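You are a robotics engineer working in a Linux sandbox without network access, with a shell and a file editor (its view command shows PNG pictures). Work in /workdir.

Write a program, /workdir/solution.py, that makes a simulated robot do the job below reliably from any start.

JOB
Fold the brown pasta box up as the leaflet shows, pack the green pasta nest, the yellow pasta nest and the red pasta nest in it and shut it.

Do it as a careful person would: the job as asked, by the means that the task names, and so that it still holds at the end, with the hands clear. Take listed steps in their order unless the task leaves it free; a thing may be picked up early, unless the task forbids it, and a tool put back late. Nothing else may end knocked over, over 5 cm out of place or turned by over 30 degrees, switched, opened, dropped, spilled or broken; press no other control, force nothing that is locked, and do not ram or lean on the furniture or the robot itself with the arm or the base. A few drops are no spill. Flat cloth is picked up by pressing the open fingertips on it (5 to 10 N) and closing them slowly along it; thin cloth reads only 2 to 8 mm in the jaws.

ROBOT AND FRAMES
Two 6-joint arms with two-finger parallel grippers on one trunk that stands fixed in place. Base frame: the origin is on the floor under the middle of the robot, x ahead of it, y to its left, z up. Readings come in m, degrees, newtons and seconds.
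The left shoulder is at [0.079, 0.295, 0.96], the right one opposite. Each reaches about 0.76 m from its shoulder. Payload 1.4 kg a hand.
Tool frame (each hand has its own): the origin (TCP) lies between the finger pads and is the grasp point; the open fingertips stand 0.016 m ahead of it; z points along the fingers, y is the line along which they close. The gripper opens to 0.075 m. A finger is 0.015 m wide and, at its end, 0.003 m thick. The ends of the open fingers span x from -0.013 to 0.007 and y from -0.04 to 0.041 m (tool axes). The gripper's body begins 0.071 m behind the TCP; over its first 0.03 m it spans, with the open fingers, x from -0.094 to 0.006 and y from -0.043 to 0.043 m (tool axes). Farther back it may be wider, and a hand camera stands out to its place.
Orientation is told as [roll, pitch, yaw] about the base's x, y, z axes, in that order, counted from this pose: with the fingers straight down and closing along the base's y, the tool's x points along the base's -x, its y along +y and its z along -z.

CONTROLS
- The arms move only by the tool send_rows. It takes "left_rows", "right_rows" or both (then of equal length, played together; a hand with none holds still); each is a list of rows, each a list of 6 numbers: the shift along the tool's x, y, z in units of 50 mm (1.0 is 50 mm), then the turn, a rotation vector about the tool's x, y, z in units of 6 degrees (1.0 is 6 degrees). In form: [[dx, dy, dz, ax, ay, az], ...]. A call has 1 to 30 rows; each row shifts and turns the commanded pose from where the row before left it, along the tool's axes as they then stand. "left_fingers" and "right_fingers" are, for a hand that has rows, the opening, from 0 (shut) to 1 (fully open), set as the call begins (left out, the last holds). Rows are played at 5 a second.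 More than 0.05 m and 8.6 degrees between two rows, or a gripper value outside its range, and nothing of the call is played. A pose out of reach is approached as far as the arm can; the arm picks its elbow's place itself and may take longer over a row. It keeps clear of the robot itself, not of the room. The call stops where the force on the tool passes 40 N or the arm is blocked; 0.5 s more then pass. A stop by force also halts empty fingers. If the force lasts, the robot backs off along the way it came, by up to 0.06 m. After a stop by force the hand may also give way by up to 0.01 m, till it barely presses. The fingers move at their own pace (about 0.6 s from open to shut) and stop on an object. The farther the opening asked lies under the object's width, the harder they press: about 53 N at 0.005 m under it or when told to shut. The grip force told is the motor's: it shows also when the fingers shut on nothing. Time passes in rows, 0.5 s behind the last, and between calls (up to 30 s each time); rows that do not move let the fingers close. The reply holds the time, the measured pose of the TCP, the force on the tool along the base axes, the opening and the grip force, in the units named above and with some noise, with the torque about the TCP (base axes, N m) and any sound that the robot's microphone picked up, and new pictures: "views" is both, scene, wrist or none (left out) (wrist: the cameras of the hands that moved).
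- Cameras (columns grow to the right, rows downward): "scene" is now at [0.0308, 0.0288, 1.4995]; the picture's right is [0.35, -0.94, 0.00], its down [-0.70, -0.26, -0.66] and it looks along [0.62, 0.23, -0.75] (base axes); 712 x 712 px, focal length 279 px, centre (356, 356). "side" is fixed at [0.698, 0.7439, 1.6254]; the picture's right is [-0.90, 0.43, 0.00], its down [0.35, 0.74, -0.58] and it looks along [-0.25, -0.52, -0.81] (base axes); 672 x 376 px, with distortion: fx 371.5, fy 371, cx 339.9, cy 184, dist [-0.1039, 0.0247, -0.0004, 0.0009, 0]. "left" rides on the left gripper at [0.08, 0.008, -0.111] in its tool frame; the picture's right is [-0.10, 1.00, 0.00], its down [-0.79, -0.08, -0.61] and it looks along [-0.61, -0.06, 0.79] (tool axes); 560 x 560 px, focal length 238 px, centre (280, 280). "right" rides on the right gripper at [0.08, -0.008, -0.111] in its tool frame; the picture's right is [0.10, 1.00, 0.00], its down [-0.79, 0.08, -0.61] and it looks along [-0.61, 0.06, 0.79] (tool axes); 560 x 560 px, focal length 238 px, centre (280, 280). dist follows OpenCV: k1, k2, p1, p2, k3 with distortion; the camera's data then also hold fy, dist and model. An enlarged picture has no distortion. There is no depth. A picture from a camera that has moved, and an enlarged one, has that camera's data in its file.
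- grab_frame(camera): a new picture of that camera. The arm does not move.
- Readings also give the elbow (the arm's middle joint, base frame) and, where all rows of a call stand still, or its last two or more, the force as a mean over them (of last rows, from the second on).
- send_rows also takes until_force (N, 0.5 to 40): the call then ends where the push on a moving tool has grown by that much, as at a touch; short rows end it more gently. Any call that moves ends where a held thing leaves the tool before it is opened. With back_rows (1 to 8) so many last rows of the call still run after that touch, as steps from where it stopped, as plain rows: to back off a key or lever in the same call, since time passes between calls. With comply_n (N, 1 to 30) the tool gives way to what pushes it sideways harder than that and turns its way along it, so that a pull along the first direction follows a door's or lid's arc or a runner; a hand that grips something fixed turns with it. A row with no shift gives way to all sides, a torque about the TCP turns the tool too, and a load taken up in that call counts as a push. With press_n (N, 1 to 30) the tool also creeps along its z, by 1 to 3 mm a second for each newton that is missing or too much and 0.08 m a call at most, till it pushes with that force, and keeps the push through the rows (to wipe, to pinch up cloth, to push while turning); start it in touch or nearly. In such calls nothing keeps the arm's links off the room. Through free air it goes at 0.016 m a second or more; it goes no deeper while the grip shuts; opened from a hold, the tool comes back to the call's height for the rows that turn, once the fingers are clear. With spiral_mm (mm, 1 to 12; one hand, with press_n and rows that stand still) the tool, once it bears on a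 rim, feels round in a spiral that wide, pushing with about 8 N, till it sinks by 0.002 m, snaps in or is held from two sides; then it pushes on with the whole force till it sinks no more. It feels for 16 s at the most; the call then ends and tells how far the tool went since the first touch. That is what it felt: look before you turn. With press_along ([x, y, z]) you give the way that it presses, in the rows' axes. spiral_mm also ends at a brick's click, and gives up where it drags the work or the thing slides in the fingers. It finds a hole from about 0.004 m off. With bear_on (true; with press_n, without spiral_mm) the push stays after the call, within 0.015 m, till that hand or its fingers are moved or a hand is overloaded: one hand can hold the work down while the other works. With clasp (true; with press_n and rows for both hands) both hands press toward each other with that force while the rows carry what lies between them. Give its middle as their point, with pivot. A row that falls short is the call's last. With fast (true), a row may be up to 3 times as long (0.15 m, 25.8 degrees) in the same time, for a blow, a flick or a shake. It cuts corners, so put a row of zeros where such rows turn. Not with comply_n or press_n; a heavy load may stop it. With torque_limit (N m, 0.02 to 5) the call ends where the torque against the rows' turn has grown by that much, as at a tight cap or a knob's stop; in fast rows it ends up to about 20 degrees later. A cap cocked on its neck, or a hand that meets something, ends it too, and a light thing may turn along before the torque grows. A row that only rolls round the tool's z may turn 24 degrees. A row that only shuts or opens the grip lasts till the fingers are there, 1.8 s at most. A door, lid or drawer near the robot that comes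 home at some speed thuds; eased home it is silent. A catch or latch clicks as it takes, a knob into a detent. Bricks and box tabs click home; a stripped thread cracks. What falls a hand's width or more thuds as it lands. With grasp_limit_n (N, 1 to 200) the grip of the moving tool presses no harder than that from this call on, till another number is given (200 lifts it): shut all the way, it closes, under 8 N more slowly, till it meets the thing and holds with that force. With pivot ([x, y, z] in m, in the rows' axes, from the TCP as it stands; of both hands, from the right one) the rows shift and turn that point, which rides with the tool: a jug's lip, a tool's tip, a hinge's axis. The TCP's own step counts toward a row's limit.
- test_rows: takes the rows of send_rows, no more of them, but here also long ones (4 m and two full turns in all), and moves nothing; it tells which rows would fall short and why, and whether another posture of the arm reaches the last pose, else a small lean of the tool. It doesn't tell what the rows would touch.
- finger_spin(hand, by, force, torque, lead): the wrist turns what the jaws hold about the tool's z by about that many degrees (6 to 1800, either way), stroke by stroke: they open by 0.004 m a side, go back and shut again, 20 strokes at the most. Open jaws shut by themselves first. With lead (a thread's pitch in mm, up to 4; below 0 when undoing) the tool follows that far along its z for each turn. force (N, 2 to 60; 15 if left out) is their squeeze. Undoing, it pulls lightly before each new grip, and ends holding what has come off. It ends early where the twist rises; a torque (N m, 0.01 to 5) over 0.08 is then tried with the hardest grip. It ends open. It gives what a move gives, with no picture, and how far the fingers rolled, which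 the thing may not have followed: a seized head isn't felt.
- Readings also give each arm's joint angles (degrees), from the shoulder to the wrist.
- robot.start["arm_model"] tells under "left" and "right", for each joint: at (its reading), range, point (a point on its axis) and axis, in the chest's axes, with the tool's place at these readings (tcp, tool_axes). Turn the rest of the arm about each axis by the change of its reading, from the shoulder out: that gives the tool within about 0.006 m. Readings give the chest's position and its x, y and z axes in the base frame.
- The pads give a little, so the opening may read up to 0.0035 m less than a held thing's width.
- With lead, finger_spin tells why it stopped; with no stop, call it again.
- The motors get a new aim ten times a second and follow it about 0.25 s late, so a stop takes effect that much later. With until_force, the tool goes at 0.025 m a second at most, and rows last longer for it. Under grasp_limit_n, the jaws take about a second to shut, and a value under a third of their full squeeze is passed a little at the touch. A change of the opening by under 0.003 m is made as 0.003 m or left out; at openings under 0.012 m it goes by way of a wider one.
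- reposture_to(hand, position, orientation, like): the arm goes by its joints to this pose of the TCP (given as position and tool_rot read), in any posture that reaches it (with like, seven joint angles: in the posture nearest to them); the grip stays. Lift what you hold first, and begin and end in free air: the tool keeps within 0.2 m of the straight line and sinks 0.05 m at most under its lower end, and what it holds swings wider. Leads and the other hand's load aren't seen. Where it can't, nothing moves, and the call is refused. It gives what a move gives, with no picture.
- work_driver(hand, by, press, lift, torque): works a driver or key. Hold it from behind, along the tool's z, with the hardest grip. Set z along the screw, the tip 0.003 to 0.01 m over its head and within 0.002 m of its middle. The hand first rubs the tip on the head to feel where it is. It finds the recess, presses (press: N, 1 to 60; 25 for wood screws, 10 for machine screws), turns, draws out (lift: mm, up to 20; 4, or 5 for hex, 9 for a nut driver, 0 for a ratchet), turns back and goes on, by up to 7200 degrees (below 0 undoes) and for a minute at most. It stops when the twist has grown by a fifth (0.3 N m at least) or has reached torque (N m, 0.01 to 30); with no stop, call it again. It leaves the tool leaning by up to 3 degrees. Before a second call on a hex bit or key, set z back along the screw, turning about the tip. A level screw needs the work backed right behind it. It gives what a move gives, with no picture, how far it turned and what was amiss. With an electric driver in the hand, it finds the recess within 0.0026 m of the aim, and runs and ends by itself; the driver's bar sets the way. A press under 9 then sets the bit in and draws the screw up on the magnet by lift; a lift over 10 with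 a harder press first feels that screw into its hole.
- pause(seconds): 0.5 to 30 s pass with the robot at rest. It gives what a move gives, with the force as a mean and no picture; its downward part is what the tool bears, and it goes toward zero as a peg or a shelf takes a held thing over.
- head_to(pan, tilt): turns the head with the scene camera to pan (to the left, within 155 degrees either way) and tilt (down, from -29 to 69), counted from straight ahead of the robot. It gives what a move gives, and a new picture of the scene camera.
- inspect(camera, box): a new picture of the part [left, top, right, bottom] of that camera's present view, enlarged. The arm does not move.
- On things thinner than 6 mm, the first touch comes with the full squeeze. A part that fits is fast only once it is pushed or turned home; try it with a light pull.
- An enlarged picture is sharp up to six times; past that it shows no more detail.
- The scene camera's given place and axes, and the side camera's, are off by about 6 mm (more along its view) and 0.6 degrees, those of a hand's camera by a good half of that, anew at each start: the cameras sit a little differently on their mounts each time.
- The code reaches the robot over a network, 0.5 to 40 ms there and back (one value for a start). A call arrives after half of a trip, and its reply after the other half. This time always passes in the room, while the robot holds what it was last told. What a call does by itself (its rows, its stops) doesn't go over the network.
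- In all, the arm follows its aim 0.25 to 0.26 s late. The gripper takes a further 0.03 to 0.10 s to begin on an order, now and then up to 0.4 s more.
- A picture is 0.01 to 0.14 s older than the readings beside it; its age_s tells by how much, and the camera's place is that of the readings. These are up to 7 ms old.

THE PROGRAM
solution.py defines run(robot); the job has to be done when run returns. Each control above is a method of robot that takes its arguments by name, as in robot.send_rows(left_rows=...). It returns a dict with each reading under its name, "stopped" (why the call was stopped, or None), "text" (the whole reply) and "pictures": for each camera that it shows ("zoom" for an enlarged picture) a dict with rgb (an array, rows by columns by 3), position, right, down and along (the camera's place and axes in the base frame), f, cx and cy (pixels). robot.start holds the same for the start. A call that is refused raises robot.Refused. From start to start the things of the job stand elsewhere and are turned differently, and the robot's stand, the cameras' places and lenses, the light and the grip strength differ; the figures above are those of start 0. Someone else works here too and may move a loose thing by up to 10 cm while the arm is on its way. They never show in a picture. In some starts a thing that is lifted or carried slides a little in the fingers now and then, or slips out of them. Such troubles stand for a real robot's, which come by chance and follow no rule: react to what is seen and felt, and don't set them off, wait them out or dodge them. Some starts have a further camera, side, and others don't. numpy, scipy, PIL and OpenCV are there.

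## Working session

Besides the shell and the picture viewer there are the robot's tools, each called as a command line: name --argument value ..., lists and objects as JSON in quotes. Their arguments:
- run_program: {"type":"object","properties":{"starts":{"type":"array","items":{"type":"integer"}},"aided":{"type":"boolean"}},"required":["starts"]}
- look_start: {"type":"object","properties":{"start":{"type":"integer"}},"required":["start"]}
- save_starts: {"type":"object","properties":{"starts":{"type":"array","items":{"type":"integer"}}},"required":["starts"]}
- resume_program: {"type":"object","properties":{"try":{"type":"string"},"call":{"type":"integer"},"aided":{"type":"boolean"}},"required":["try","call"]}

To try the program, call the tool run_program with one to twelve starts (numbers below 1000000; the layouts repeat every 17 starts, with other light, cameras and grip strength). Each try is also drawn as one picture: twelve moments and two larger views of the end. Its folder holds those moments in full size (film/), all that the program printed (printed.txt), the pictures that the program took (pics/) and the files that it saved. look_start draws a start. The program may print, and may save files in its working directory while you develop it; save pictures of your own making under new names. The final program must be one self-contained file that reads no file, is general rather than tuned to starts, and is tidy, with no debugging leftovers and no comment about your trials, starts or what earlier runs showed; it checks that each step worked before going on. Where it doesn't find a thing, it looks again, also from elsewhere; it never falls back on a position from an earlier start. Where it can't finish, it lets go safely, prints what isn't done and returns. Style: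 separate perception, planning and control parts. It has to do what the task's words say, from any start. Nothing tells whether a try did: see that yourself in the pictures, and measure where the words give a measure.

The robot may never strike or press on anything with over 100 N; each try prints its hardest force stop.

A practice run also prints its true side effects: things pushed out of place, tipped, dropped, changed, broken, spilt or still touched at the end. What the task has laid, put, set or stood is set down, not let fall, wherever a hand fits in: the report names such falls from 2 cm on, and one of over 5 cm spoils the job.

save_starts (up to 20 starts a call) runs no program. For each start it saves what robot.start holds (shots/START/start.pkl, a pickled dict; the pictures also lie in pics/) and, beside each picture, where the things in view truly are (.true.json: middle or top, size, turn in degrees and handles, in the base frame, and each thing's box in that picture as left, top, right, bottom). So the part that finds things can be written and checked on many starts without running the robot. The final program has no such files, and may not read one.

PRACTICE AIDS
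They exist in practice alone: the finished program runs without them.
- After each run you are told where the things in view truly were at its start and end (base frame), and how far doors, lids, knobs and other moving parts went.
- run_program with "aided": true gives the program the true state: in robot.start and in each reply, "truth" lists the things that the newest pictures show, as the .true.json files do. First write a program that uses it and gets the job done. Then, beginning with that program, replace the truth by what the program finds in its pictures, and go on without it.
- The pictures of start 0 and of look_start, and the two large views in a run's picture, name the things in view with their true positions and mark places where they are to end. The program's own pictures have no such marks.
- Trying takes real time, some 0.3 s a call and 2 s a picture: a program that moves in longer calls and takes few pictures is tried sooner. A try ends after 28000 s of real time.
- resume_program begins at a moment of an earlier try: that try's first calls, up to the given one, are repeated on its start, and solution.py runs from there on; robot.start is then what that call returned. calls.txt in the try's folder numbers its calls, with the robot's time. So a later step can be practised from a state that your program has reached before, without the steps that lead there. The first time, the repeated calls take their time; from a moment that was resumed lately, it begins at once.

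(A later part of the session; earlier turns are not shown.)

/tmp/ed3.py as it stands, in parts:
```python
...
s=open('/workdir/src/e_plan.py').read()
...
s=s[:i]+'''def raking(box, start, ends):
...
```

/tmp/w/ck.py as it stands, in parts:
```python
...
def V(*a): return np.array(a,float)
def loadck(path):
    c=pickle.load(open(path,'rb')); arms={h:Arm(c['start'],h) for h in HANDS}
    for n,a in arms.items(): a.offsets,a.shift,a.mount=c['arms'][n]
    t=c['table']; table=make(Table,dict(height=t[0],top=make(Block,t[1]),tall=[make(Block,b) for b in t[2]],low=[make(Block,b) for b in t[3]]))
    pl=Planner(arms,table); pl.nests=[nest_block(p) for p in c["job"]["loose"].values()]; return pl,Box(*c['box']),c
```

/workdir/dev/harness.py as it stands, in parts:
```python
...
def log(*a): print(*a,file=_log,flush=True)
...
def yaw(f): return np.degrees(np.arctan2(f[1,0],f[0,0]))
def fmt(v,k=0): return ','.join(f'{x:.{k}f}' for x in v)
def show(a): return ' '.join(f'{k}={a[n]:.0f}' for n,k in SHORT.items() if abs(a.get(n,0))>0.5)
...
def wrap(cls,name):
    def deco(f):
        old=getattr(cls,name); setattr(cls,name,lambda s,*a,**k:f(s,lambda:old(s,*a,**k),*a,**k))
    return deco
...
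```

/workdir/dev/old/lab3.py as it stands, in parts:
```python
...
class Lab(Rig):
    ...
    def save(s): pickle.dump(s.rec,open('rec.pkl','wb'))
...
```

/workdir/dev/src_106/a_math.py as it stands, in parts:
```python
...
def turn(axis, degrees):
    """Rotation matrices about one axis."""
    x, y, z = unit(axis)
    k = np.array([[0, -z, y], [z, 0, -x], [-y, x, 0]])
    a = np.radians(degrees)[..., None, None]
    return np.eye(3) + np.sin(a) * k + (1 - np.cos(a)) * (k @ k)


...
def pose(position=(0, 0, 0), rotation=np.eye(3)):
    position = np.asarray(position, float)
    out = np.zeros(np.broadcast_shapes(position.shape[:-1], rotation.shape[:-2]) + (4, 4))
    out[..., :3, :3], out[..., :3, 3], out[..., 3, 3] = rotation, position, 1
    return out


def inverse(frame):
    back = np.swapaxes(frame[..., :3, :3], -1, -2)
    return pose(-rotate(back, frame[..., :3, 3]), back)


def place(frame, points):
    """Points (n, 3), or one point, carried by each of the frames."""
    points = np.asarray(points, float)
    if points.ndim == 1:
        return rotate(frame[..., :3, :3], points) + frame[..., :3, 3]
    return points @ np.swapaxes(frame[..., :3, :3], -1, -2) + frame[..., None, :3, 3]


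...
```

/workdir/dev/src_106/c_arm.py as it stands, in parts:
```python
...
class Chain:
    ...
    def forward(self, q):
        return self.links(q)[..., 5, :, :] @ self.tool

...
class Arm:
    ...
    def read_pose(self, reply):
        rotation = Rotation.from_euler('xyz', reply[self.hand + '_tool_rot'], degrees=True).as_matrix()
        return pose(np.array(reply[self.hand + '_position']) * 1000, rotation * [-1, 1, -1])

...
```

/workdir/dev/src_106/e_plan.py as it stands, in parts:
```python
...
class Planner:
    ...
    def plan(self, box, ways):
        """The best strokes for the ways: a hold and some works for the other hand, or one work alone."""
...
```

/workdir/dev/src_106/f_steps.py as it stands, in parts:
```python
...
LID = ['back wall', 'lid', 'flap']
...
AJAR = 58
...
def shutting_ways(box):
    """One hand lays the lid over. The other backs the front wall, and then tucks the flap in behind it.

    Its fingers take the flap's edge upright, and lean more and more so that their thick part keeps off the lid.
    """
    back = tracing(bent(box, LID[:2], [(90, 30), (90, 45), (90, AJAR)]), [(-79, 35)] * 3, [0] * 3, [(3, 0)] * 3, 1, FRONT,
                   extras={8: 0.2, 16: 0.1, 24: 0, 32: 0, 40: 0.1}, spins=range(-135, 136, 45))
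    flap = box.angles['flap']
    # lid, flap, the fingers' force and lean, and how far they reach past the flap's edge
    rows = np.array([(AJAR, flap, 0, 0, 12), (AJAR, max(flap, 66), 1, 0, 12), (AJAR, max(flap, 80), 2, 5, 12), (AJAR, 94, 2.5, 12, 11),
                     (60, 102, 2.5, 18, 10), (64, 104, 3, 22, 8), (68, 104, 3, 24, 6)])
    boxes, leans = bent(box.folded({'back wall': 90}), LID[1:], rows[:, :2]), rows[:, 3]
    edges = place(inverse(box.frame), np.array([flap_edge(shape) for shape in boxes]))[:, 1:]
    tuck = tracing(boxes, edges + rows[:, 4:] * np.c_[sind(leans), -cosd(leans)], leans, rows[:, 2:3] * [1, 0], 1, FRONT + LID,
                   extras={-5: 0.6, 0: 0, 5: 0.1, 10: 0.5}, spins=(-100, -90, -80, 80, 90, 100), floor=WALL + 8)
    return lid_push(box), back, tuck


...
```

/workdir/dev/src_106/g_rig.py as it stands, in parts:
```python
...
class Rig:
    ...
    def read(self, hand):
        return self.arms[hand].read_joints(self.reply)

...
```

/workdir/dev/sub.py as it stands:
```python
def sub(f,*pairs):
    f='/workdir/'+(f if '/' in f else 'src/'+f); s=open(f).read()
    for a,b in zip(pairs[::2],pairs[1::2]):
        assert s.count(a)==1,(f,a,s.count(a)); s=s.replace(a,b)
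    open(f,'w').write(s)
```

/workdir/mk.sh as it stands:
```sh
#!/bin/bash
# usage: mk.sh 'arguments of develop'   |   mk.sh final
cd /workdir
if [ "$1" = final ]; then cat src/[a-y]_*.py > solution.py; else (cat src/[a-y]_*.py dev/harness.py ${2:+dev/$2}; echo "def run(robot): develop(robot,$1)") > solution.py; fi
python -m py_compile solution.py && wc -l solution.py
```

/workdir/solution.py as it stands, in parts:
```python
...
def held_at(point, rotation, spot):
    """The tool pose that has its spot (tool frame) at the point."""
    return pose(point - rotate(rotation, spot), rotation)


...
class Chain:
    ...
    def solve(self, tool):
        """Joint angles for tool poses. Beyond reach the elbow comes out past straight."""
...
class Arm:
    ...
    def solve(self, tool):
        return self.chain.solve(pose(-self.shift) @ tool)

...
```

resume_program --try "106_start151" --call 591 --aided true

```text
start 151: the program crashed; ended at 1301 s after 3 calls; force stops 0; side effects: pasta box back is still touched; pasta box lid is still touched; pasta box flap is still touched; picture: runs/108_start151/film.png
truly, at the start (base frame, m): brown pasta box middle [0.476, 0.171, 0.751], turned 0.0 degrees; green pasta nest middle [0.41, -0.125, 0.771], turned -90.0 degrees; brown pasta box inside top [0.476, 0.173, 0.753], turned 0.0 degrees; yellow pasta nest middle [0.5, -0.125, 0.771], turned -40.0 degrees; red pasta nest middle [0.59, -0.125, 0.771], turned 10.0 degrees; brown pasta box left side middle [0.36, 0.171, 0.751], turned to 0.0 degrees (shut 90.0, open 0.0); pasta board middle [0.5, -0.125, 0.754], turned -90.0 degrees; brown pasta box left front ear middle [0.36, 0.069, 0.751], turned to -0.0 degrees (shut 90.0, open 0.0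); brown pasta box left back ear middle [0.361, 0.271, 0.751], turned to 0.0 degrees (shut 90.0, open 0.0); brown pasta box inner wall middle [0.476, 0.016, 0.751], turned to 0.0 degrees (shut 90.0, open 0.0); brown pasta box wall top middle [0.476, 0.043, 0.751], turned to -0.0 degrees (shut 90.0, open 0.0); brown pasta box front wall middle [0.476, 0.07, 0.751], turned to -0.0 degrees (shut 90.0, open 0.0); brown pasta box back wall middle [0.476, 0.272, 0.751], turned to -0.0 degrees (shut 90.0, open 0.0); brown pasta box left lid wing middle [0.371, 0.371, 0.751], turned to 0.0 degrees (shut 90.0, open 0.0); brown pasta box lid middle [0.476, 0.367, 0.751], turned to 0.0 degrees (shut 90.0, open 0.0); brown pasta box right side middle [0.592, 0.171, 0.751], turned to 0.0 degrees (shut 90.0, open 0.0)
truly, at the end (base frame, m): brown pasta box middle [0.487, 0.133, 0.751], turned 43.0 degrees; brown pasta box inside top [0.486, 0.135, 0.753], turned 43.0 degrees; yellow pasta nest middle [0.464, 0.089, 0.765], turned -56.0 degrees; red pasta nest middle [0.457, 0.162, 0.765], turned -5.0 degrees; brown pasta box lid flap middle [0.531, 0.086, 0.82], turned to 94.6 degrees (shut 90.0, open 0.0); brown pasta box wall top middle [0.537, 0.08, 0.799], turned to 93.6 degrees (shut 90.0, open 0.0); brown pasta box back wall middle [0.435, 0.189, 0.776], turned to 90.5 degrees (shut 90.0, open 0.0); brown pasta box front wall middle [0.539, 0.077, 0.776], turned to 89.4 degrees (shut 90.0, open 0.0); brown pasta box inner wall middle [0.534, 0.083, 0.775], turned to 85.6 degrees (shut 90.0, open 0.0); brown pasta box lid middle [0.482, 0.139, 0.82], turned to 73.3 degrees (shut 90.0, open 0.0); brown pasta box left front ear middle [0.491, 0.037, 0.776], turned to 89.6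 degrees (shut 90.0, open 0.0); brown pasta box left back ear middle [0.391, 0.141, 0.776], turned to 95.7 degrees (shut 90.0, open 0.0); brown pasta box right back ear middle [0.484, 0.231, 0.776], turned to 90.3 degrees (shut 90.0, open 0.0); brown pasta box right front ear middle [0.583, 0.122, 0.776], turned to 89.6 degrees (shut 90.0, open 0.0); brown pasta box left lid wing middle [0.426, 0.075, 0.803], turned to 97.6 degrees (shut 90.0, open 0.0); brown pasta box right lid wing middle [0.55, 0.192, 0.803], turned to 93.8 degrees (shut 90.0, open 0.0)
truly, parts that move: brown pasta box left side turns from 90 (shut) to 0 (open) degrees: 0 at the start, 0 to 134.4 on the way, 89.8 at the end; brown pasta box left front ear turns from 90 (shut) to 0 (open) degrees: -0 at the start, -0.5 to 132.8 on the way, 89.6 at the end; brown pasta box left back ear turns from 90 (shut) to 0 (open) degrees: 0 at the start, -0.5 to 166.4 on the way, 95.7 at the end; brown pasta box inner wall turns from 90 (shut) to 0 (open) degrees: 0 at the start, 0 to 107.8 on the way, 85.6 at the end; brown pasta box wall top turns from 90 (shut) to 0 (open) degrees: -0 at the start, -0 to 98.3 on the way, 93.6 at the end; brown pasta box front wall turns from 90 (shut) to 0 (open) degrees: -0 at the start, -0 to 94.8 on the way, 89.4 at the end; brown pasta box back wall turns from 90 (shut) to 0 (open) degrees: -0 at the start, -0.3 to 90.6 on the way, 90.5 at the end; brown pasta box left lid wing turns from 90 (shut) to 0 (open) degrees: 0 at the start, 0 to 168.2 on the way, 97.6 at the end
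t 1300.9
left_position [0.4456, 0.1723, 0.8063]
left_tool_rot [-36.6, 8.2, 38.2]
left_contact_force [-4.0, 5.6, 19.5]
right_position [0.5286, 0.0812, 0.8325]
right_tool_rot [25.3, -37.2, 35.1]
right_contact_force [1.5, -4.5, -1.2]
Traceback (most recent call last):
  File "solution.py", line 9, in run
    print({n[16:]: (t.get('now'), t['centre']) for n, t in seen.items() if n.startswith('brown')}, seen.get('brown pasta box', {}).get('yaw'))
                                  ~^^^^^^^^^^
KeyError: 'centre'
```

```bash
cd /workdir && cat dev/src_106/[a-y]_*.py > solution.py && md5sum solution.py; ls runs/108*/pics
```

```text
d41a2817038efa032af02850a58d3098  solution.py
648_right.json
648_right.png
649_left.json
649_left.png
650_scene.json
650_scene.png
```

```bash
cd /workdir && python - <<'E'
from PIL import Image
d='runs/108_start151/pics/'
a=Image.open(d+'648_right.png').convert('RGB').crop((180,100,460,380)).resize((700,700),Image.LANCZOS); b=Image.open(d+'649_left.png').convert('RGB').resize((700,700))
im=Image.new('RGB',(1400,700)); im.paste(a,(0,0)); im.paste(b,(700,0)); im.save('/tmp/a.png')
E
cat > /tmp/p1.py <<'E'
exec(open('/workdir/dev/ck.py').read())
import json
from PIL import Image
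cks=sorted(int(f[:-4]) for f in os.listdir('/workdir/runs/107_start151/ck')); print(cks[-4:])
pl,box,c=loadck(f'/workdir/runs/107_start151/ck/{cks[-2]}.pkl')
fr=c['map']@pose([487,133,750],turn(Z,43))
print('map',fmt(place(c['map'],V(487,133,750))-V(487,133,750),1))
tr=[t for t in pickle.load(open('/workdir/runs/107_start151/trace.pkl','rb')) if 547<=t['call']<=558 and 'right' in t]
for t in tr:
    a=pl.arms['right']; q,aim,F,T,spot=t['right']
    print(t['call'],fmt(np.degrees(q-aim),1),fmt(F,1))
print(open('/workdir/runs/108_start151/pics/648_right.json').read()); print(open('/workdir/runs/106_start151/pics/634_right.json').read())
print([f for f in sorted(os.listdir('/workdir/runs/107_start151/pics')) if 'right' in f][-2:])
E
python /tmp/p1.py; cat src/c_arm.py | sed -n 1,151p | grep -n "def \|STIFF\|FRICTION" 
```

```text
[516, 529, 531, 565]
map -7.1,-5.4,-2.5
548 -0.1,0.8,-1.3,0.8,0.0,-0.2 6.8,2.4,-0.6
549 -0.2,0.5,-0.6,0.0,1.3,-0.6 10.6,2.8,0.1
550 -0.2,0.1,-0.2,-0.4,2.8,-1.0 -2.0,-4.1,-2.8
551 -0.3,0.4,-0.5,-0.2,2.7,-1.0 10.5,3.5,-0.3
552 -0.1,0.7,-1.9,1.0,3.2,-1.1 -8.3,-7.3,-1.1
553 -0.3,0.7,-1.5,0.3,2.5,-1.0 -9.3,-7.5,-0.8
554 -0.1,0.6,-1.1,-0.1,2.8,-0.9 11.1,4.0,-2.1
555 -0.1,0.7,-1.3,0.1,2.7,-0.7 -1.2,-2.6,-2.7
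556 -0.3,0.7,-1.7,0.8,2.4,-0.9 -1.7,-4.2,-1.3
557 -0.0,0.3,-1.3,0.9,0.7,-0.6 1.0,-0.5,-0.1
558 0.1,0.6,-1.3,0.0,0.3,0.4 -7.5,-3.0,0.3
{"position": [0.4591, -0.0348, 0.8615], "right": [-0.792, 0.5431, 0.2788], "down": [0.3316, -0.0006, 0.9434], "along": [0.5126, 0.8396, -0.1796], "f": 238.4, "cx": 280.0, "cy": 280.0, "age_s": 0.02}
{"position": [0.4693, -0.0436, 0.915], "right": [-0.815, 0.5702, -0.103], "down": [0.0537, 0.2514, 0.9664], "along": [0.577, 0.7821, -0.2354], "f": 238.4, "cx": 280.0, "cy": 280.0, "age_s": 0.036}
['600_right.json', '600_right.png']
12:    def __init__(self, start, hand):
22:    def links(self, q):
30:    def forward(self, q):
33:    def joints(self, q):
38:    def balls(self, q):
46:    def torques(self, q, point, force):
51:    def solve(self, tool):
78:    def margin(self, q):
87:    STIFFNESS = np.array([310, 300, 300, 20, 18, 12.0])
90:    FRICTION = np.array([1.0, 1.5, 1.5, 0.12, 0.1, 0.1])
93:    def __init__(self, start, hand):
100:    def read_pose(self, reply):
104:    def read_joints(self, reply):
107:    def sag(self, q):
111:    def true_joints(self, q, aim=None):
113:        torque = 0 if aim is None else self.STIFFNESS * (aim - q)
116:    def tool(self, q):
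119:    def solve(self, tool):
122:    def eye(self, readings, aim):
126:    def limbs(self, q):
130:    def outline(self, q, gap):
134:    def told_outline(self, aims, gap):
138:    def aim(self, q, force=(0, 0, 0), spot=(0, 0, 0)):
142:        return q - self.offsets - self.sag(q) + torque * (1 / self.STIFFNESS + self.GIVE)
144:    def push(self, q, aim, spot):
147:        return np.linalg.lstsq(levers / self.FRICTION[:, None], self.STIFFNESS * (aim - q) / self.FRICTION, rcond=None)[0]
150:def camera_pose(picture):
```

View /tmp/a.png

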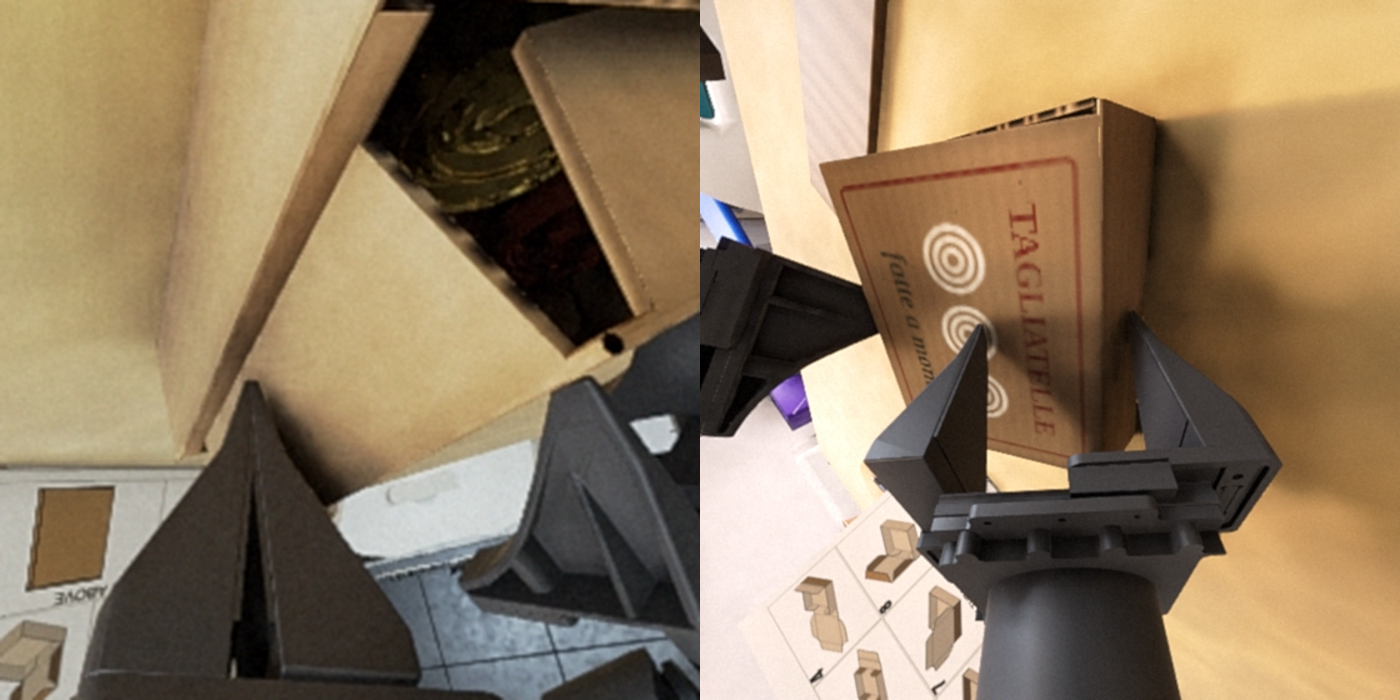

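```bash
cd /workdir && sed -n 10,36p src/e_plan.py && sed -n '/^def slanted/,/^def /p' src/e_plan.py && python - <<'E'
exec(open('/workdir/dev/sub.py').read())
sub('f_steps.py','''(AJAR, max(flap, 80), 2, 5, 12), (AJAR, 94, 2.5, 12, 11),
                     (60, 102, 2.5, 18, 10), (64, 104, 3, 22, 8), (68, 104, 3, 24, 6)])''','''(AJAR, max(flap, 80), 2, 7, 12), (AJAR, 94, 2.5, 16, 11),
                     (60, 102, 2.5, 25, 10), (64, 104, 3, 30, 8), (68, 104, 3, 32, 6)])''')
E
cat > /tmp/s4.py <<'E'
exec(open('/workdir/dev/ck.py').read())
import re,time
for run in sys.argv[1:]:
    lines=open(f'/workdir/runs/{run}/log.txt').read().split('\n')
    k=[i for i,l in enumerate(lines) if 'PLAN shut' in l][0]
    n=[int(re.search(r'#(\d+)',l).group(1)) for l in lines[:k] if 'LOOK' in l or 'NESTS' in l][-1]
    pl,box,c=loadck(f'/workdir/runs/{run}/ck/{n}.pkl')
    d=lambda k:f"{k.hand[0]}{k.cost:.1f} z({fmt((box.frame[:3,:3].T@k.tools[-1,:3,2])*100)})"
    p=pl.plan(box,shutting_ways)
    print(run,round(yaw(box.frame)),' '.join(map(d,p)) if p else None,'| was',*re.findall(r':([lr][\d.]+)',lines[k]),flush=True)
E
python /tmp/s4.py $(cd runs; ls -d 079_* 073_* 082_start11[457] 107_*)
```

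```text
def spread(count, most):
    return np.unique(np.linspace(0, count - 1, most).round().astype(int))


class Stroke:
    """One of the choices for one arm: its tool poses, and the force that a spot of the hand exerts at each."""

    def __init__(self, arm, choices, index, cost):
        self.arm, self.hand, self.cost = arm, arm.hand, cost
        self.tools, self.spot, self.forces = choices.tools[index], choices.spots[index], choices.forces[index]
        self.gap, self.boxes, self.entry = choices.gap, choices.boxes, choices.entry
        self.manner, self.after, self.strain = choices.manner, choices.after, choices.strain
        self.joints, self.points = arm.solve(self.tools), place(self.tools, self.spot)

    def aims(self, load=1.0, shift=(0, 0, 0), extra=(0, 0, 0)):
        return self.arm.aim(self.arm.solve(pose(shift) @ self.tools), self.forces * load + extra, self.spot)

    def outline(self):
        """Balls round the arm and the hand, both where they are and where the motors aim."""
        some, outset = spread(len(self.tools), 5), self.arm.solve(pose(LEAD_IN * self.entry) @ self.tools[0])
        aims = np.vstack([self.arm.aim(outset), self.aims()[some], self.aims(extra=self.strain)[-1]])
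        balls = np.vstack([*self.arm.outline(np.vstack([outset, self.joints[some]]), self.gap), *self.arm.told_outline(aims, self.gap)])
        return balls[np.unique((balls / 14).round(), axis=0, return_index=True)[1]]


def slanted(ahead, lean, tilt, spin):
    """Tool rotations with the fingers down, leant toward ahead, tilted across it and spun from it."""
    across = np.cross(ahead, Z)
    return turn(across, lean) @ turn(ahead, tilt) @ turn(Z, spin) @ pointing(-Z, ahead)


def foremost(rotations, ways):
073_start1 33 l0.1 z(-0,-47,-88) r0.3 z(41,59,-70) r0.2 z(41,48,-77) | was l0.1 r0.3 r0.3
073_start26 45 l0.0 z(0,-47,-88) r0.7 z(59,43,-69) r0.5 z(59,43,-69) | was l0.5 r0.7 r0.6
073_start31 35 l0.4 z(-0,-47,-88) r0.4 z(41,59,-70) r0.5 z(59,43,-69) | was l0.6 r0.4 r0.4
073_start33 39 l0.6 z(-21,-46,-86) r0.5 z(41,48,-77) r0.5 z(59,43,-69) | was l0.6 r0.5 r0.5
073_start34 39 l0.0 z(-0,-47,-88) r0.6 z(59,52,-62) r0.5 z(59,43,-69) | was l0.0 r0.6 r0.6
073_start38 43 l0.0 z(0,-47,-88) r0.8 z(59,43,-69) r0.5 z(59,43,-69) | was l0.0 r0.8 r0.6
073_start5 35 l0.0 z(-0,-47,-88) r0.4 z(41,37,-83) r0.3 z(41,48,-77) | was l0.0 r0.4 r0.3
073_start8 1 l0.1 z(21,-46,-86) r0.1 z(0,64,-77) r-0.1 z(0,53,-85) | was l0.2 r0.1 r0.1
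079_start51 45 l0.0 z(-0,-47,-88) r0.8 z(59,43,-69) r0.5 z(59,43,-69) | was l0.0 r0.8 r0.5
079_start53 46 l0.3 z(-0,-47,-88) r0.8 z(59,33,-74) r0.5 z(59,43,-69) | was l0.3 r0.8 r0.5
079_start54 17 l0.3 z(21,-46,-86) r0.5 z(41,48,-77) r0.5 z(59,43,-69) | was l0.3 r0.5 r0.5
079_start55 43 l0.2 z(0,-47,-88) r0.6 z(59,52,-62) r0.5 z(59,43,-69) | was l0.2 r0.6 r0.5
079_start58 45 l1.2 z(-21,-46,-86) r0.6 z(59,52,-62) r0.5 z(59,43,-69) | was l1.2 r0.6 r0.5
079_start62 36 l0.0 z(0,-47,-88) r0.6 z(59,52,-62) r0.5 z(59,43,-69) | was l0.0 r0.6 r0.5
079_start66 16 l0.0 z(0,-47,-88) r0.4 z(41,48,-77) r0.6 z(59,49,-65) | was l0.0 r0.4 r0.6
079_start67 44 l0.0 z(0,-47,-88) r0.7 z(59,43,-69) r0.5 z(59,43,-69) | was l0.0 r0.7 r0.5
082_start114 45 l0.6 z(-21,-46,-86) r0.7 z(59,43,-69) r0.5 z(59,43,-69) | was l0.6 r0.7 r0.5
082_start115 41 l0.0 z(0,-47,-88) r0.7 z(59,52,-62) r0.5 z(59,43,-69) | was l0.0 r0.7 r0.5
082_start117 30 l0.0 z(0,-47,-88) r0.6 z(59,52,-62) r1.6 z(59,49,-65) | was l0.0 r0.6 r1.6
107_start151 42 l0.0 z(0,-47,-88) r1.0 z(59,33,-74) r0.5 z(59,43,-69) | was l0.0 r1.0 r0.5
```

```bash
cd /workdir && cat > dev/xl.py <<'E'
ERRS=[-16,-16]
@wrap(Hands,'_shut')
def _(s,old,push,back,tuck,**k):
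    e=ERRS.pop(0) if ERRS else 0; log('    lean error',e)
    r=turn(s.box.frame[:3,0],e)@tuck.tools[:,:3,:3]; tuck.tools=held_at(tuck.points,r,tuck.spot); tuck.joints=tuck.arm.solve(tuck.tools)
    log('    z',fmt((s.box.frame[:3,:3].T@tuck.tools[-1,:3,2])*100)); return old()
E
./mk.sh 'truth=False,resume="107_start151:531",first=16' xl.py
```

```text
2689 solution.py
```

resume_program --try "107_start151" --call 531 --aided true

```text
start 151: the program ran to its end; ended at 1250 s after 34 calls; force stops 0; side effects: none; picture: runs/109_start151/film.png
truly, at the start (base frame, m): brown pasta box middle [0.476, 0.171, 0.751], turned 0.0 degrees; green pasta nest middle [0.41, -0.125, 0.771], turned -90.0 degrees; brown pasta box inside top [0.476, 0.173, 0.753], turned 0.0 degrees; yellow pasta nest middle [0.5, -0.125, 0.771], turned -40.0 degrees; red pasta nest middle [0.59, -0.125, 0.771], turned 10.0 degrees; brown pasta box left side middle [0.36, 0.171, 0.751], turned to 0.0 degrees (shut 90.0, open 0.0); pasta board middle [0.5, -0.125, 0.754], turned -90.0 degrees; brown pasta box left front ear middle [0.36, 0.069, 0.751], turned to -0.0 degrees (shut 90.0, open 0.0); brown pasta box left back ear middle [0.361, 0.271, 0.751], turned to 0.0 degrees (shut 90.0, open 0.0); brown pasta box inner wall middle [0.476, 0.016, 0.751], turned to 0.0 degrees (shut 90.0, open 0.0); brown pasta box wall top middle [0.476, 0.043, 0.751], turned to -0.0 degrees (shut 90.0, open 0.0); brown pasta box front wall middle [0.476, 0.07, 0.751], turned to -0.0 degrees (shut 90.0, open 0.0); brown pasta box back wall middle [0.476, 0.272, 0.751], turned to -0.0 degrees (shut 90.0, open 0.0); brown pasta box left lid wing middle [0.371, 0.371, 0.751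], turned to 0.0 degrees (shut 90.0, open 0.0); brown pasta box lid middle [0.476, 0.367, 0.751], turned to 0.0 degrees (shut 90.0, open 0.0); brown pasta box right side middle [0.592, 0.171, 0.751], turned to 0.0 degrees (shut 90.0, open 0.0)
truly, at the end (base frame, m): brown pasta box middle [0.515, 0.109, 0.751], turned 42.0 degrees; green pasta nest middle [0.557, 0.128, 0.765], turned -90.0 degrees; brown pasta box inside top [0.514, 0.11, 0.753], turned 42.0 degrees; yellow pasta nest middle [0.488, 0.135, 0.765], turned -40.0 degrees; red pasta nest middle [0.49, 0.062, 0.765], turned 11.0 degrees; brown pasta box back wall middle [0.463, 0.167, 0.776], turned to 87.6 degrees (shut 90.0, open 0.0); brown pasta box right back ear middle [0.514, 0.207, 0.776], turned to 89.5 degrees (shut 90.0, open 0.0); brown pasta box left back ear middle [0.418, 0.121, 0.776], turned to 90.0 degrees (shut 90.0, open 0.0); brown pasta box lid middle [0.51, 0.114, 0.796], turned to 95.0 degrees (shut 90.0, open 0.0); pasta board middle [0.5, -0.125, 0.754], turned -90.0 degrees; brown pasta box right lid wing middle [0.576, 0.17, 0.778], turned to 92.6 degrees (shut 90.0, open 0.0); brown pasta box right side middle [0.583, 0.17, 0.776], turned to 89.7 degrees (shut 90.0, open 0.0)
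truly, parts that move: brown pasta box left side turns from 90 (shut) to 0 (open) degrees: 0 at the start, 0 to 128 on the way, 89 at the end; brown pasta box left front ear turns from 90 (shut) to 0 (open) degrees: -0 at the start, -0 to 135.9 on the way, 89.6 at the end; brown pasta box left back ear turns from 90 (shut) to 0 (open) degrees: 0 at the start, 0 to 161.3 on the way, 90 at the end; brown pasta box inner wall turns from 90 (shut) to 0 (open) degrees: 0 at the start, -0.5 to 106.7 on the way, 98.5 at the end; brown pasta box wall top turns from 90 (shut) to 0 (open) degrees: -0 at the start, -0 to 98.3 on the way, 80.6 at the end; brown pasta box front wall turns from 90 (shut) to 0 (open) degrees: -0 at the start, -0 to 94.2 on the way, 89.5 at the end; brown pasta box back wall turns from 90 (shut) to 0 (open) degrees: -0 at the start, -0.2 to 90.6 on the way, 87.6 at the end; brown pasta box left lid wing turns from 90 (shut) to 0 (open) degrees: 0 at the start, 0 to 162 on the way, 93.7 at the end
```

```bash
cd /workdir && cat > lid2.sh <<'E'
#!/bin/bash
awk '/lid plan/{n=1} n&&/^     \./{n++; if(n>5)print; next} /^     \./{next} /LOOK/{n=0} !/check|shut$/{print}' /workdir/runs/$1*/log.txt | sed 's/ g75//g; s/ R[0-9][0-9]*//g; s/stale.*//' | cut -c1-190
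E
chmod +x lid2.sh; ./lid2.sh 109
```

```text
resume /workdir/runs/107_start151/ck/531.pkl 1194.9 ['stopped', 'text', 't', 'left_position', 'left_tool_rot', 'left_contact_force']
== 16 shutting the lid t=1195 mem=102
  PLAN shut:l0.0 z(0,-77,-64)x(-10,-0,0) hold:r1.0 z(59,33,-74)x(-6,8,-1) hold:r0.5 z(59,-0,-81)x(-8,-2,-6)
    lean error -16
    z 59,22,-78
    lid plan -84,114 seen -86,111 true -85,112 q=0.34
     . 551 r -1,-64,81 F1,5,-1 | l -2,22,86 F0,-1,-2 || D=57 P=97
     . 552 r -1,-57,75 F1,5,-1 | l -1,24,83 F-1,-5,-5 || rb=89 B=88 D=62 P=104
     . 553 r -1,-57,64 F1,6,0 | l -1,21,79 F-0,-4,-5 || B=87 D=67 P=105
     . 554 r -1,-58,57 F0,6,2 | l -1,19,76 F0,-4,-6 || D=70 P=104
     . 555 r -1,-58,57 F-0,6,2 | l -1,19,76 F0,-4,-6 || D=69
     . 556 r -2,-61,57 F-0,5,2 | l -2,17,63 F0,0,-6 || lb=89 B=86 D=83 P=98 @512,101,42
     . 557 r -2,-53,57 F-2,0,1 | l -0,14,49 F1,3,-6 || lb=90 rb=90 T=81 B=88 D=95 P=85 @508,104,42
     . 558 r 4,-83,66 F1,0,-0 || 
     . 559 l -0,11,49 F0,-2,-12 || lb=91 B=90 D=92 P=88
     . 560 l -1,11,50 F0,-2,-20 || B=91
     . 561 l -1,41,106 F0,3,3 || lb=90 B=88 D=95 P=85
  LOOK #565 t=1248 q=0.44 l4/0.37 r8/0.38 @507,103,42 err -0.9,-0.0,-0.4 [] cpu 3: L=91 R=90 lf=89 rf=89 lb=90 rb=90 F=89 T=80 I=97 B=88 D=95 P=66 lw=94 rw=93 
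DONE t=1248 cpu=5 mem=347
```

```bash
cd /workdir && sed -n 84,151p src/c_arm.py && cat > /tmp/p2.py <<'E'
exec(open('/workdir/dev/ck.py').read())
pl,box,c=loadck('/workdir/runs/107_start151/ck/531.pkl')
for run in ('107','109'):
    for t in pickle.load(open(f'/workdir/runs/{run}_start151/trace.pkl','rb')):
        if 552<=t['call']<=557 and 'right' in t:
            fr=inverse(c['map'])@t['frame']; out=[]
            for h in ('right','left'):
                a=pl.arms[h]; q=t[h][0]; raw=inverse(fr)@a.forward(q) if not hasattr(a,'chain') else inverse(fr)@a.chain.forward(q)
                out.append(f"{h[0]} tcp {fmt(raw[:3,3])} z {fmt(raw[:3,2]*100)}")
            print(run,t['call'],*out,show({k:t['angles'][k] for k in LID}))
fr=pose([487,133,750],turn(Z,43))
for h,p,r in (('right',[0.5286,0.0812,0.8325],[25.3,-37.2,35.1]),('left',[0.4456,0.1723,0.8063],[-36.6,8.2,38.2])):
    raw=inverse(fr)@pl.arms[h].read_pose({h+'_position':p,h+'_tool_rot':r}); print('failed',h,fmt(raw[:3,3]),fmt(raw[:3,2]*100))
E
python /tmp/p2.py
```

```text
class Arm:
    """An arm with what is known of how its true pose differs from its readings."""

    STIFFNESS = np.array([310, 300, 300, 20, 18, 12.0])
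    REST = np.radians([-50, -30, 108, 74, 90, 0])
    WATCH = np.radians([-32, -14, 101, 74, 48, -80])
    FRICTION = np.array([1.0, 1.5, 1.5, 0.12, 0.1, 0.1])
    GIVE = np.array([1.5, 1.1, 1.0, 7.5, 5.4, 10.0]) / 1000

    def __init__(self, start, hand):
        self.hand = hand
        self.chain = Chain(start, hand)
        self.offsets, self.shift, self.mount = np.zeros(6), np.zeros(3), np.zeros(6)
        self.camera = inverse(self.read_pose(start)) @ camera_pose(start['pictures'][hand])
        self.camera[:3, 3] = 80, 7.5 if hand == 'left' else -7.5, -111

    def read_pose(self, reply):
        rotation = Rotation.from_euler('xyz', reply[self.hand + '_tool_rot'], degrees=True).as_matrix()
        return pose(np.array(reply[self.hand + '_position']) * 1000, rotation * [-1, 1, -1])

    def read_joints(self, reply):
        return self.chain.solve(self.read_pose(reply))

    def sag(self, q):
        """How far the hand's weight bends the joints beyond what the motors read."""
        return self.GIVE * self.chain.torques(q, place(self.chain.forward(q), (-40, 0, -110)), (0, 0, -9.0))

    def true_joints(self, q, aim=None):
        """The joints' true angles at readings q, with the motors aiming at aim."""
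        torque = 0 if aim is None else self.STIFFNESS * (aim - q)
        return q + self.offsets + self.sag(q) - self.GIVE * torque

    def tool(self, q):
        return pose(self.shift) @ self.chain.forward(q)

    def solve(self, tool):
        return self.chain.solve(pose(-self.shift) @ tool)

    def eye(self, readings, aim):
        """The true pose of the hand's camera."""
        return self.tool(self.true_joints(readings, aim)) @ self.camera @ twist(self.mount)

    def limbs(self, q):
        """Balls round the arm without its hand."""
        return self.chain.balls(q) + [*self.shift, 0]

    def outline(self, q, gap):
        """Balls round the arm and its hand."""
        return self.told_outline(q, gap) + [*self.shift, 0]

    def told_outline(self, aims, gap):
        """Balls round the arm where the robot takes it to be, as it keeps the arms clear of each other."""
        return np.concatenate([self.chain.balls(aims), carry(self.chain.forward(aims), rough_hand(gap))], -2)

    def aim(self, q, force=(0, 0, 0), spot=(0, 0, 0)):
        """What to tell the motors, so that the joints truly stand at q while the tool's spot pushes with the force."""
        tool = self.chain.forward(q)
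        torque = self.chain.torques(q, tool[..., :3, 3] + rotate(tool[..., :3, :3], spot), force)
        return q - self.offsets - self.sag(q) + torque * (1 / self.STIFFNESS + self.GIVE)

    def push(self, q, aim, spot):
        """The force with which the tool's spot pushes, as the motors' lag shows it."""
        levers = self.chain.torques(q, place(self.chain.forward(q), spot), np.eye(3)).T
        return np.linalg.lstsq(levers / self.FRICTION[:, None], self.STIFFNESS * (aim - q) / self.FRICTION, rcond=None)[0]


def camera_pose(picture):
    return pose(np.array(picture['position']) * 1000, nearest_rotation(np.c_[picture['right'], picture['down'], picture['along']]))
107 552 r tcp -6,-56,101 z 62,26,-74 l tcp 4,60,78 z 4,-62,-78 B=90 D=57 P=104
107 553 r tcp -7,-57,91 z 62,32,-72 l tcp 4,58,74 z 4,-61,-79 B=90 D=60 P=107
107 554 r tcp -7,-58,82 z 62,35,-71 l tcp 4,57,70 z 4,-60,-80 B=90 D=65 P=107
107 555 r tcp -7,-60,82 z 61,35,-71 l tcp 4,56,70 z 4,-60,-80 B=90 D=65 P=105
107 556 r tcp -7,-64,86 z 60,36,-71 l tcp 3,57,56 z 6,-58,-81 B=86 D=82 P=96
107 557 r tcp -6,-58,87 z 60,39,-70 l tcp 4,59,44 z 6,-54,-84 B=88 D=94 P=85
109 552 r tcp -6,-52,99 z 63,13,-77 l tcp 4,62,76 z 4,-62,-79 B=88 D=62 P=104
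109 553 r tcp -7,-53,89 z 62,20,-76 l tcp 3,60,72 z 4,-61,-80 B=87 D=67 P=105
109 554 r tcp -6,-56,83 z 62,23,-75 l tcp 3,58,69 z 4,-59,-80 B=87 D=70 P=104
109 555 r tcp -6,-56,83 z 62,23,-75 l tcp 3,58,69 z 4,-59,-80 B=87 D=69 P=104
109 556 r tcp -7,-59,83 z 62,24,-75 l tcp 3,57,56 z 5,-58,-82 B=86 D=83 P=98
109 557 r tcp -7,-54,84 z 61,28,-74 l tcp 4,56,43 z 5,-54,-84 B=88 D=95 P=85
failed right -5,-66,82 60,35,-72
failed left -3,57,56 -16,-58,-79
```

```bash
cd /workdir && md5sum solution.py && cat dev/src_106/[a-y]_*.py | md5sum && diff -r src dev/src_106 | head -50; wc -l dev/src_106/*
```

```text
a2cf0e2a235c1a674bd4af12669e9e24  solution.py
d41a2817038efa032af02850a58d3098  -
diff -r src/f_steps.py dev/src_106/f_steps.py
284,285c284,285
<     rows = np.array([(AJAR, flap, 0, 0, 12), (AJAR, max(flap, 66), 1, 0, 12), (AJAR, max(flap, 80), 2, 7, 12), (AJAR, 94, 2.5, 16, 11),
<                      (60, 102, 2.5, 25, 10), (64, 104, 3, 30, 8), (68, 104, 3, 32, 6)])
---
>     rows = np.array([(AJAR, flap, 0, 0, 12), (AJAR, max(flap, 66), 1, 0, 12), (AJAR, max(flap, 80), 2, 5, 12), (AJAR, 94, 2.5, 12, 11),
>                      (60, 102, 2.5, 18, 10), (64, 104, 3, 22, 8), (68, 104, 3, 24, 6)])
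   129 dev/src_106/a_math.py
   178 dev/src_106/b_shapes.py
   151 dev/src_106/c_arm.py
   297 dev/src_106/d_vision.py
   122 dev/src_106/d_w_table.py
    68 dev/src_106/d_x_calib.py
   110 dev/src_106/d_y_eyes.py
   502 dev/src_106/e_plan.py
   308 dev/src_106/f_steps.py
   104 dev/src_106/g_rig.py
   316 dev/src_106/h_hands.py
   251 dev/src_106/i_job.py
  2536 total
```

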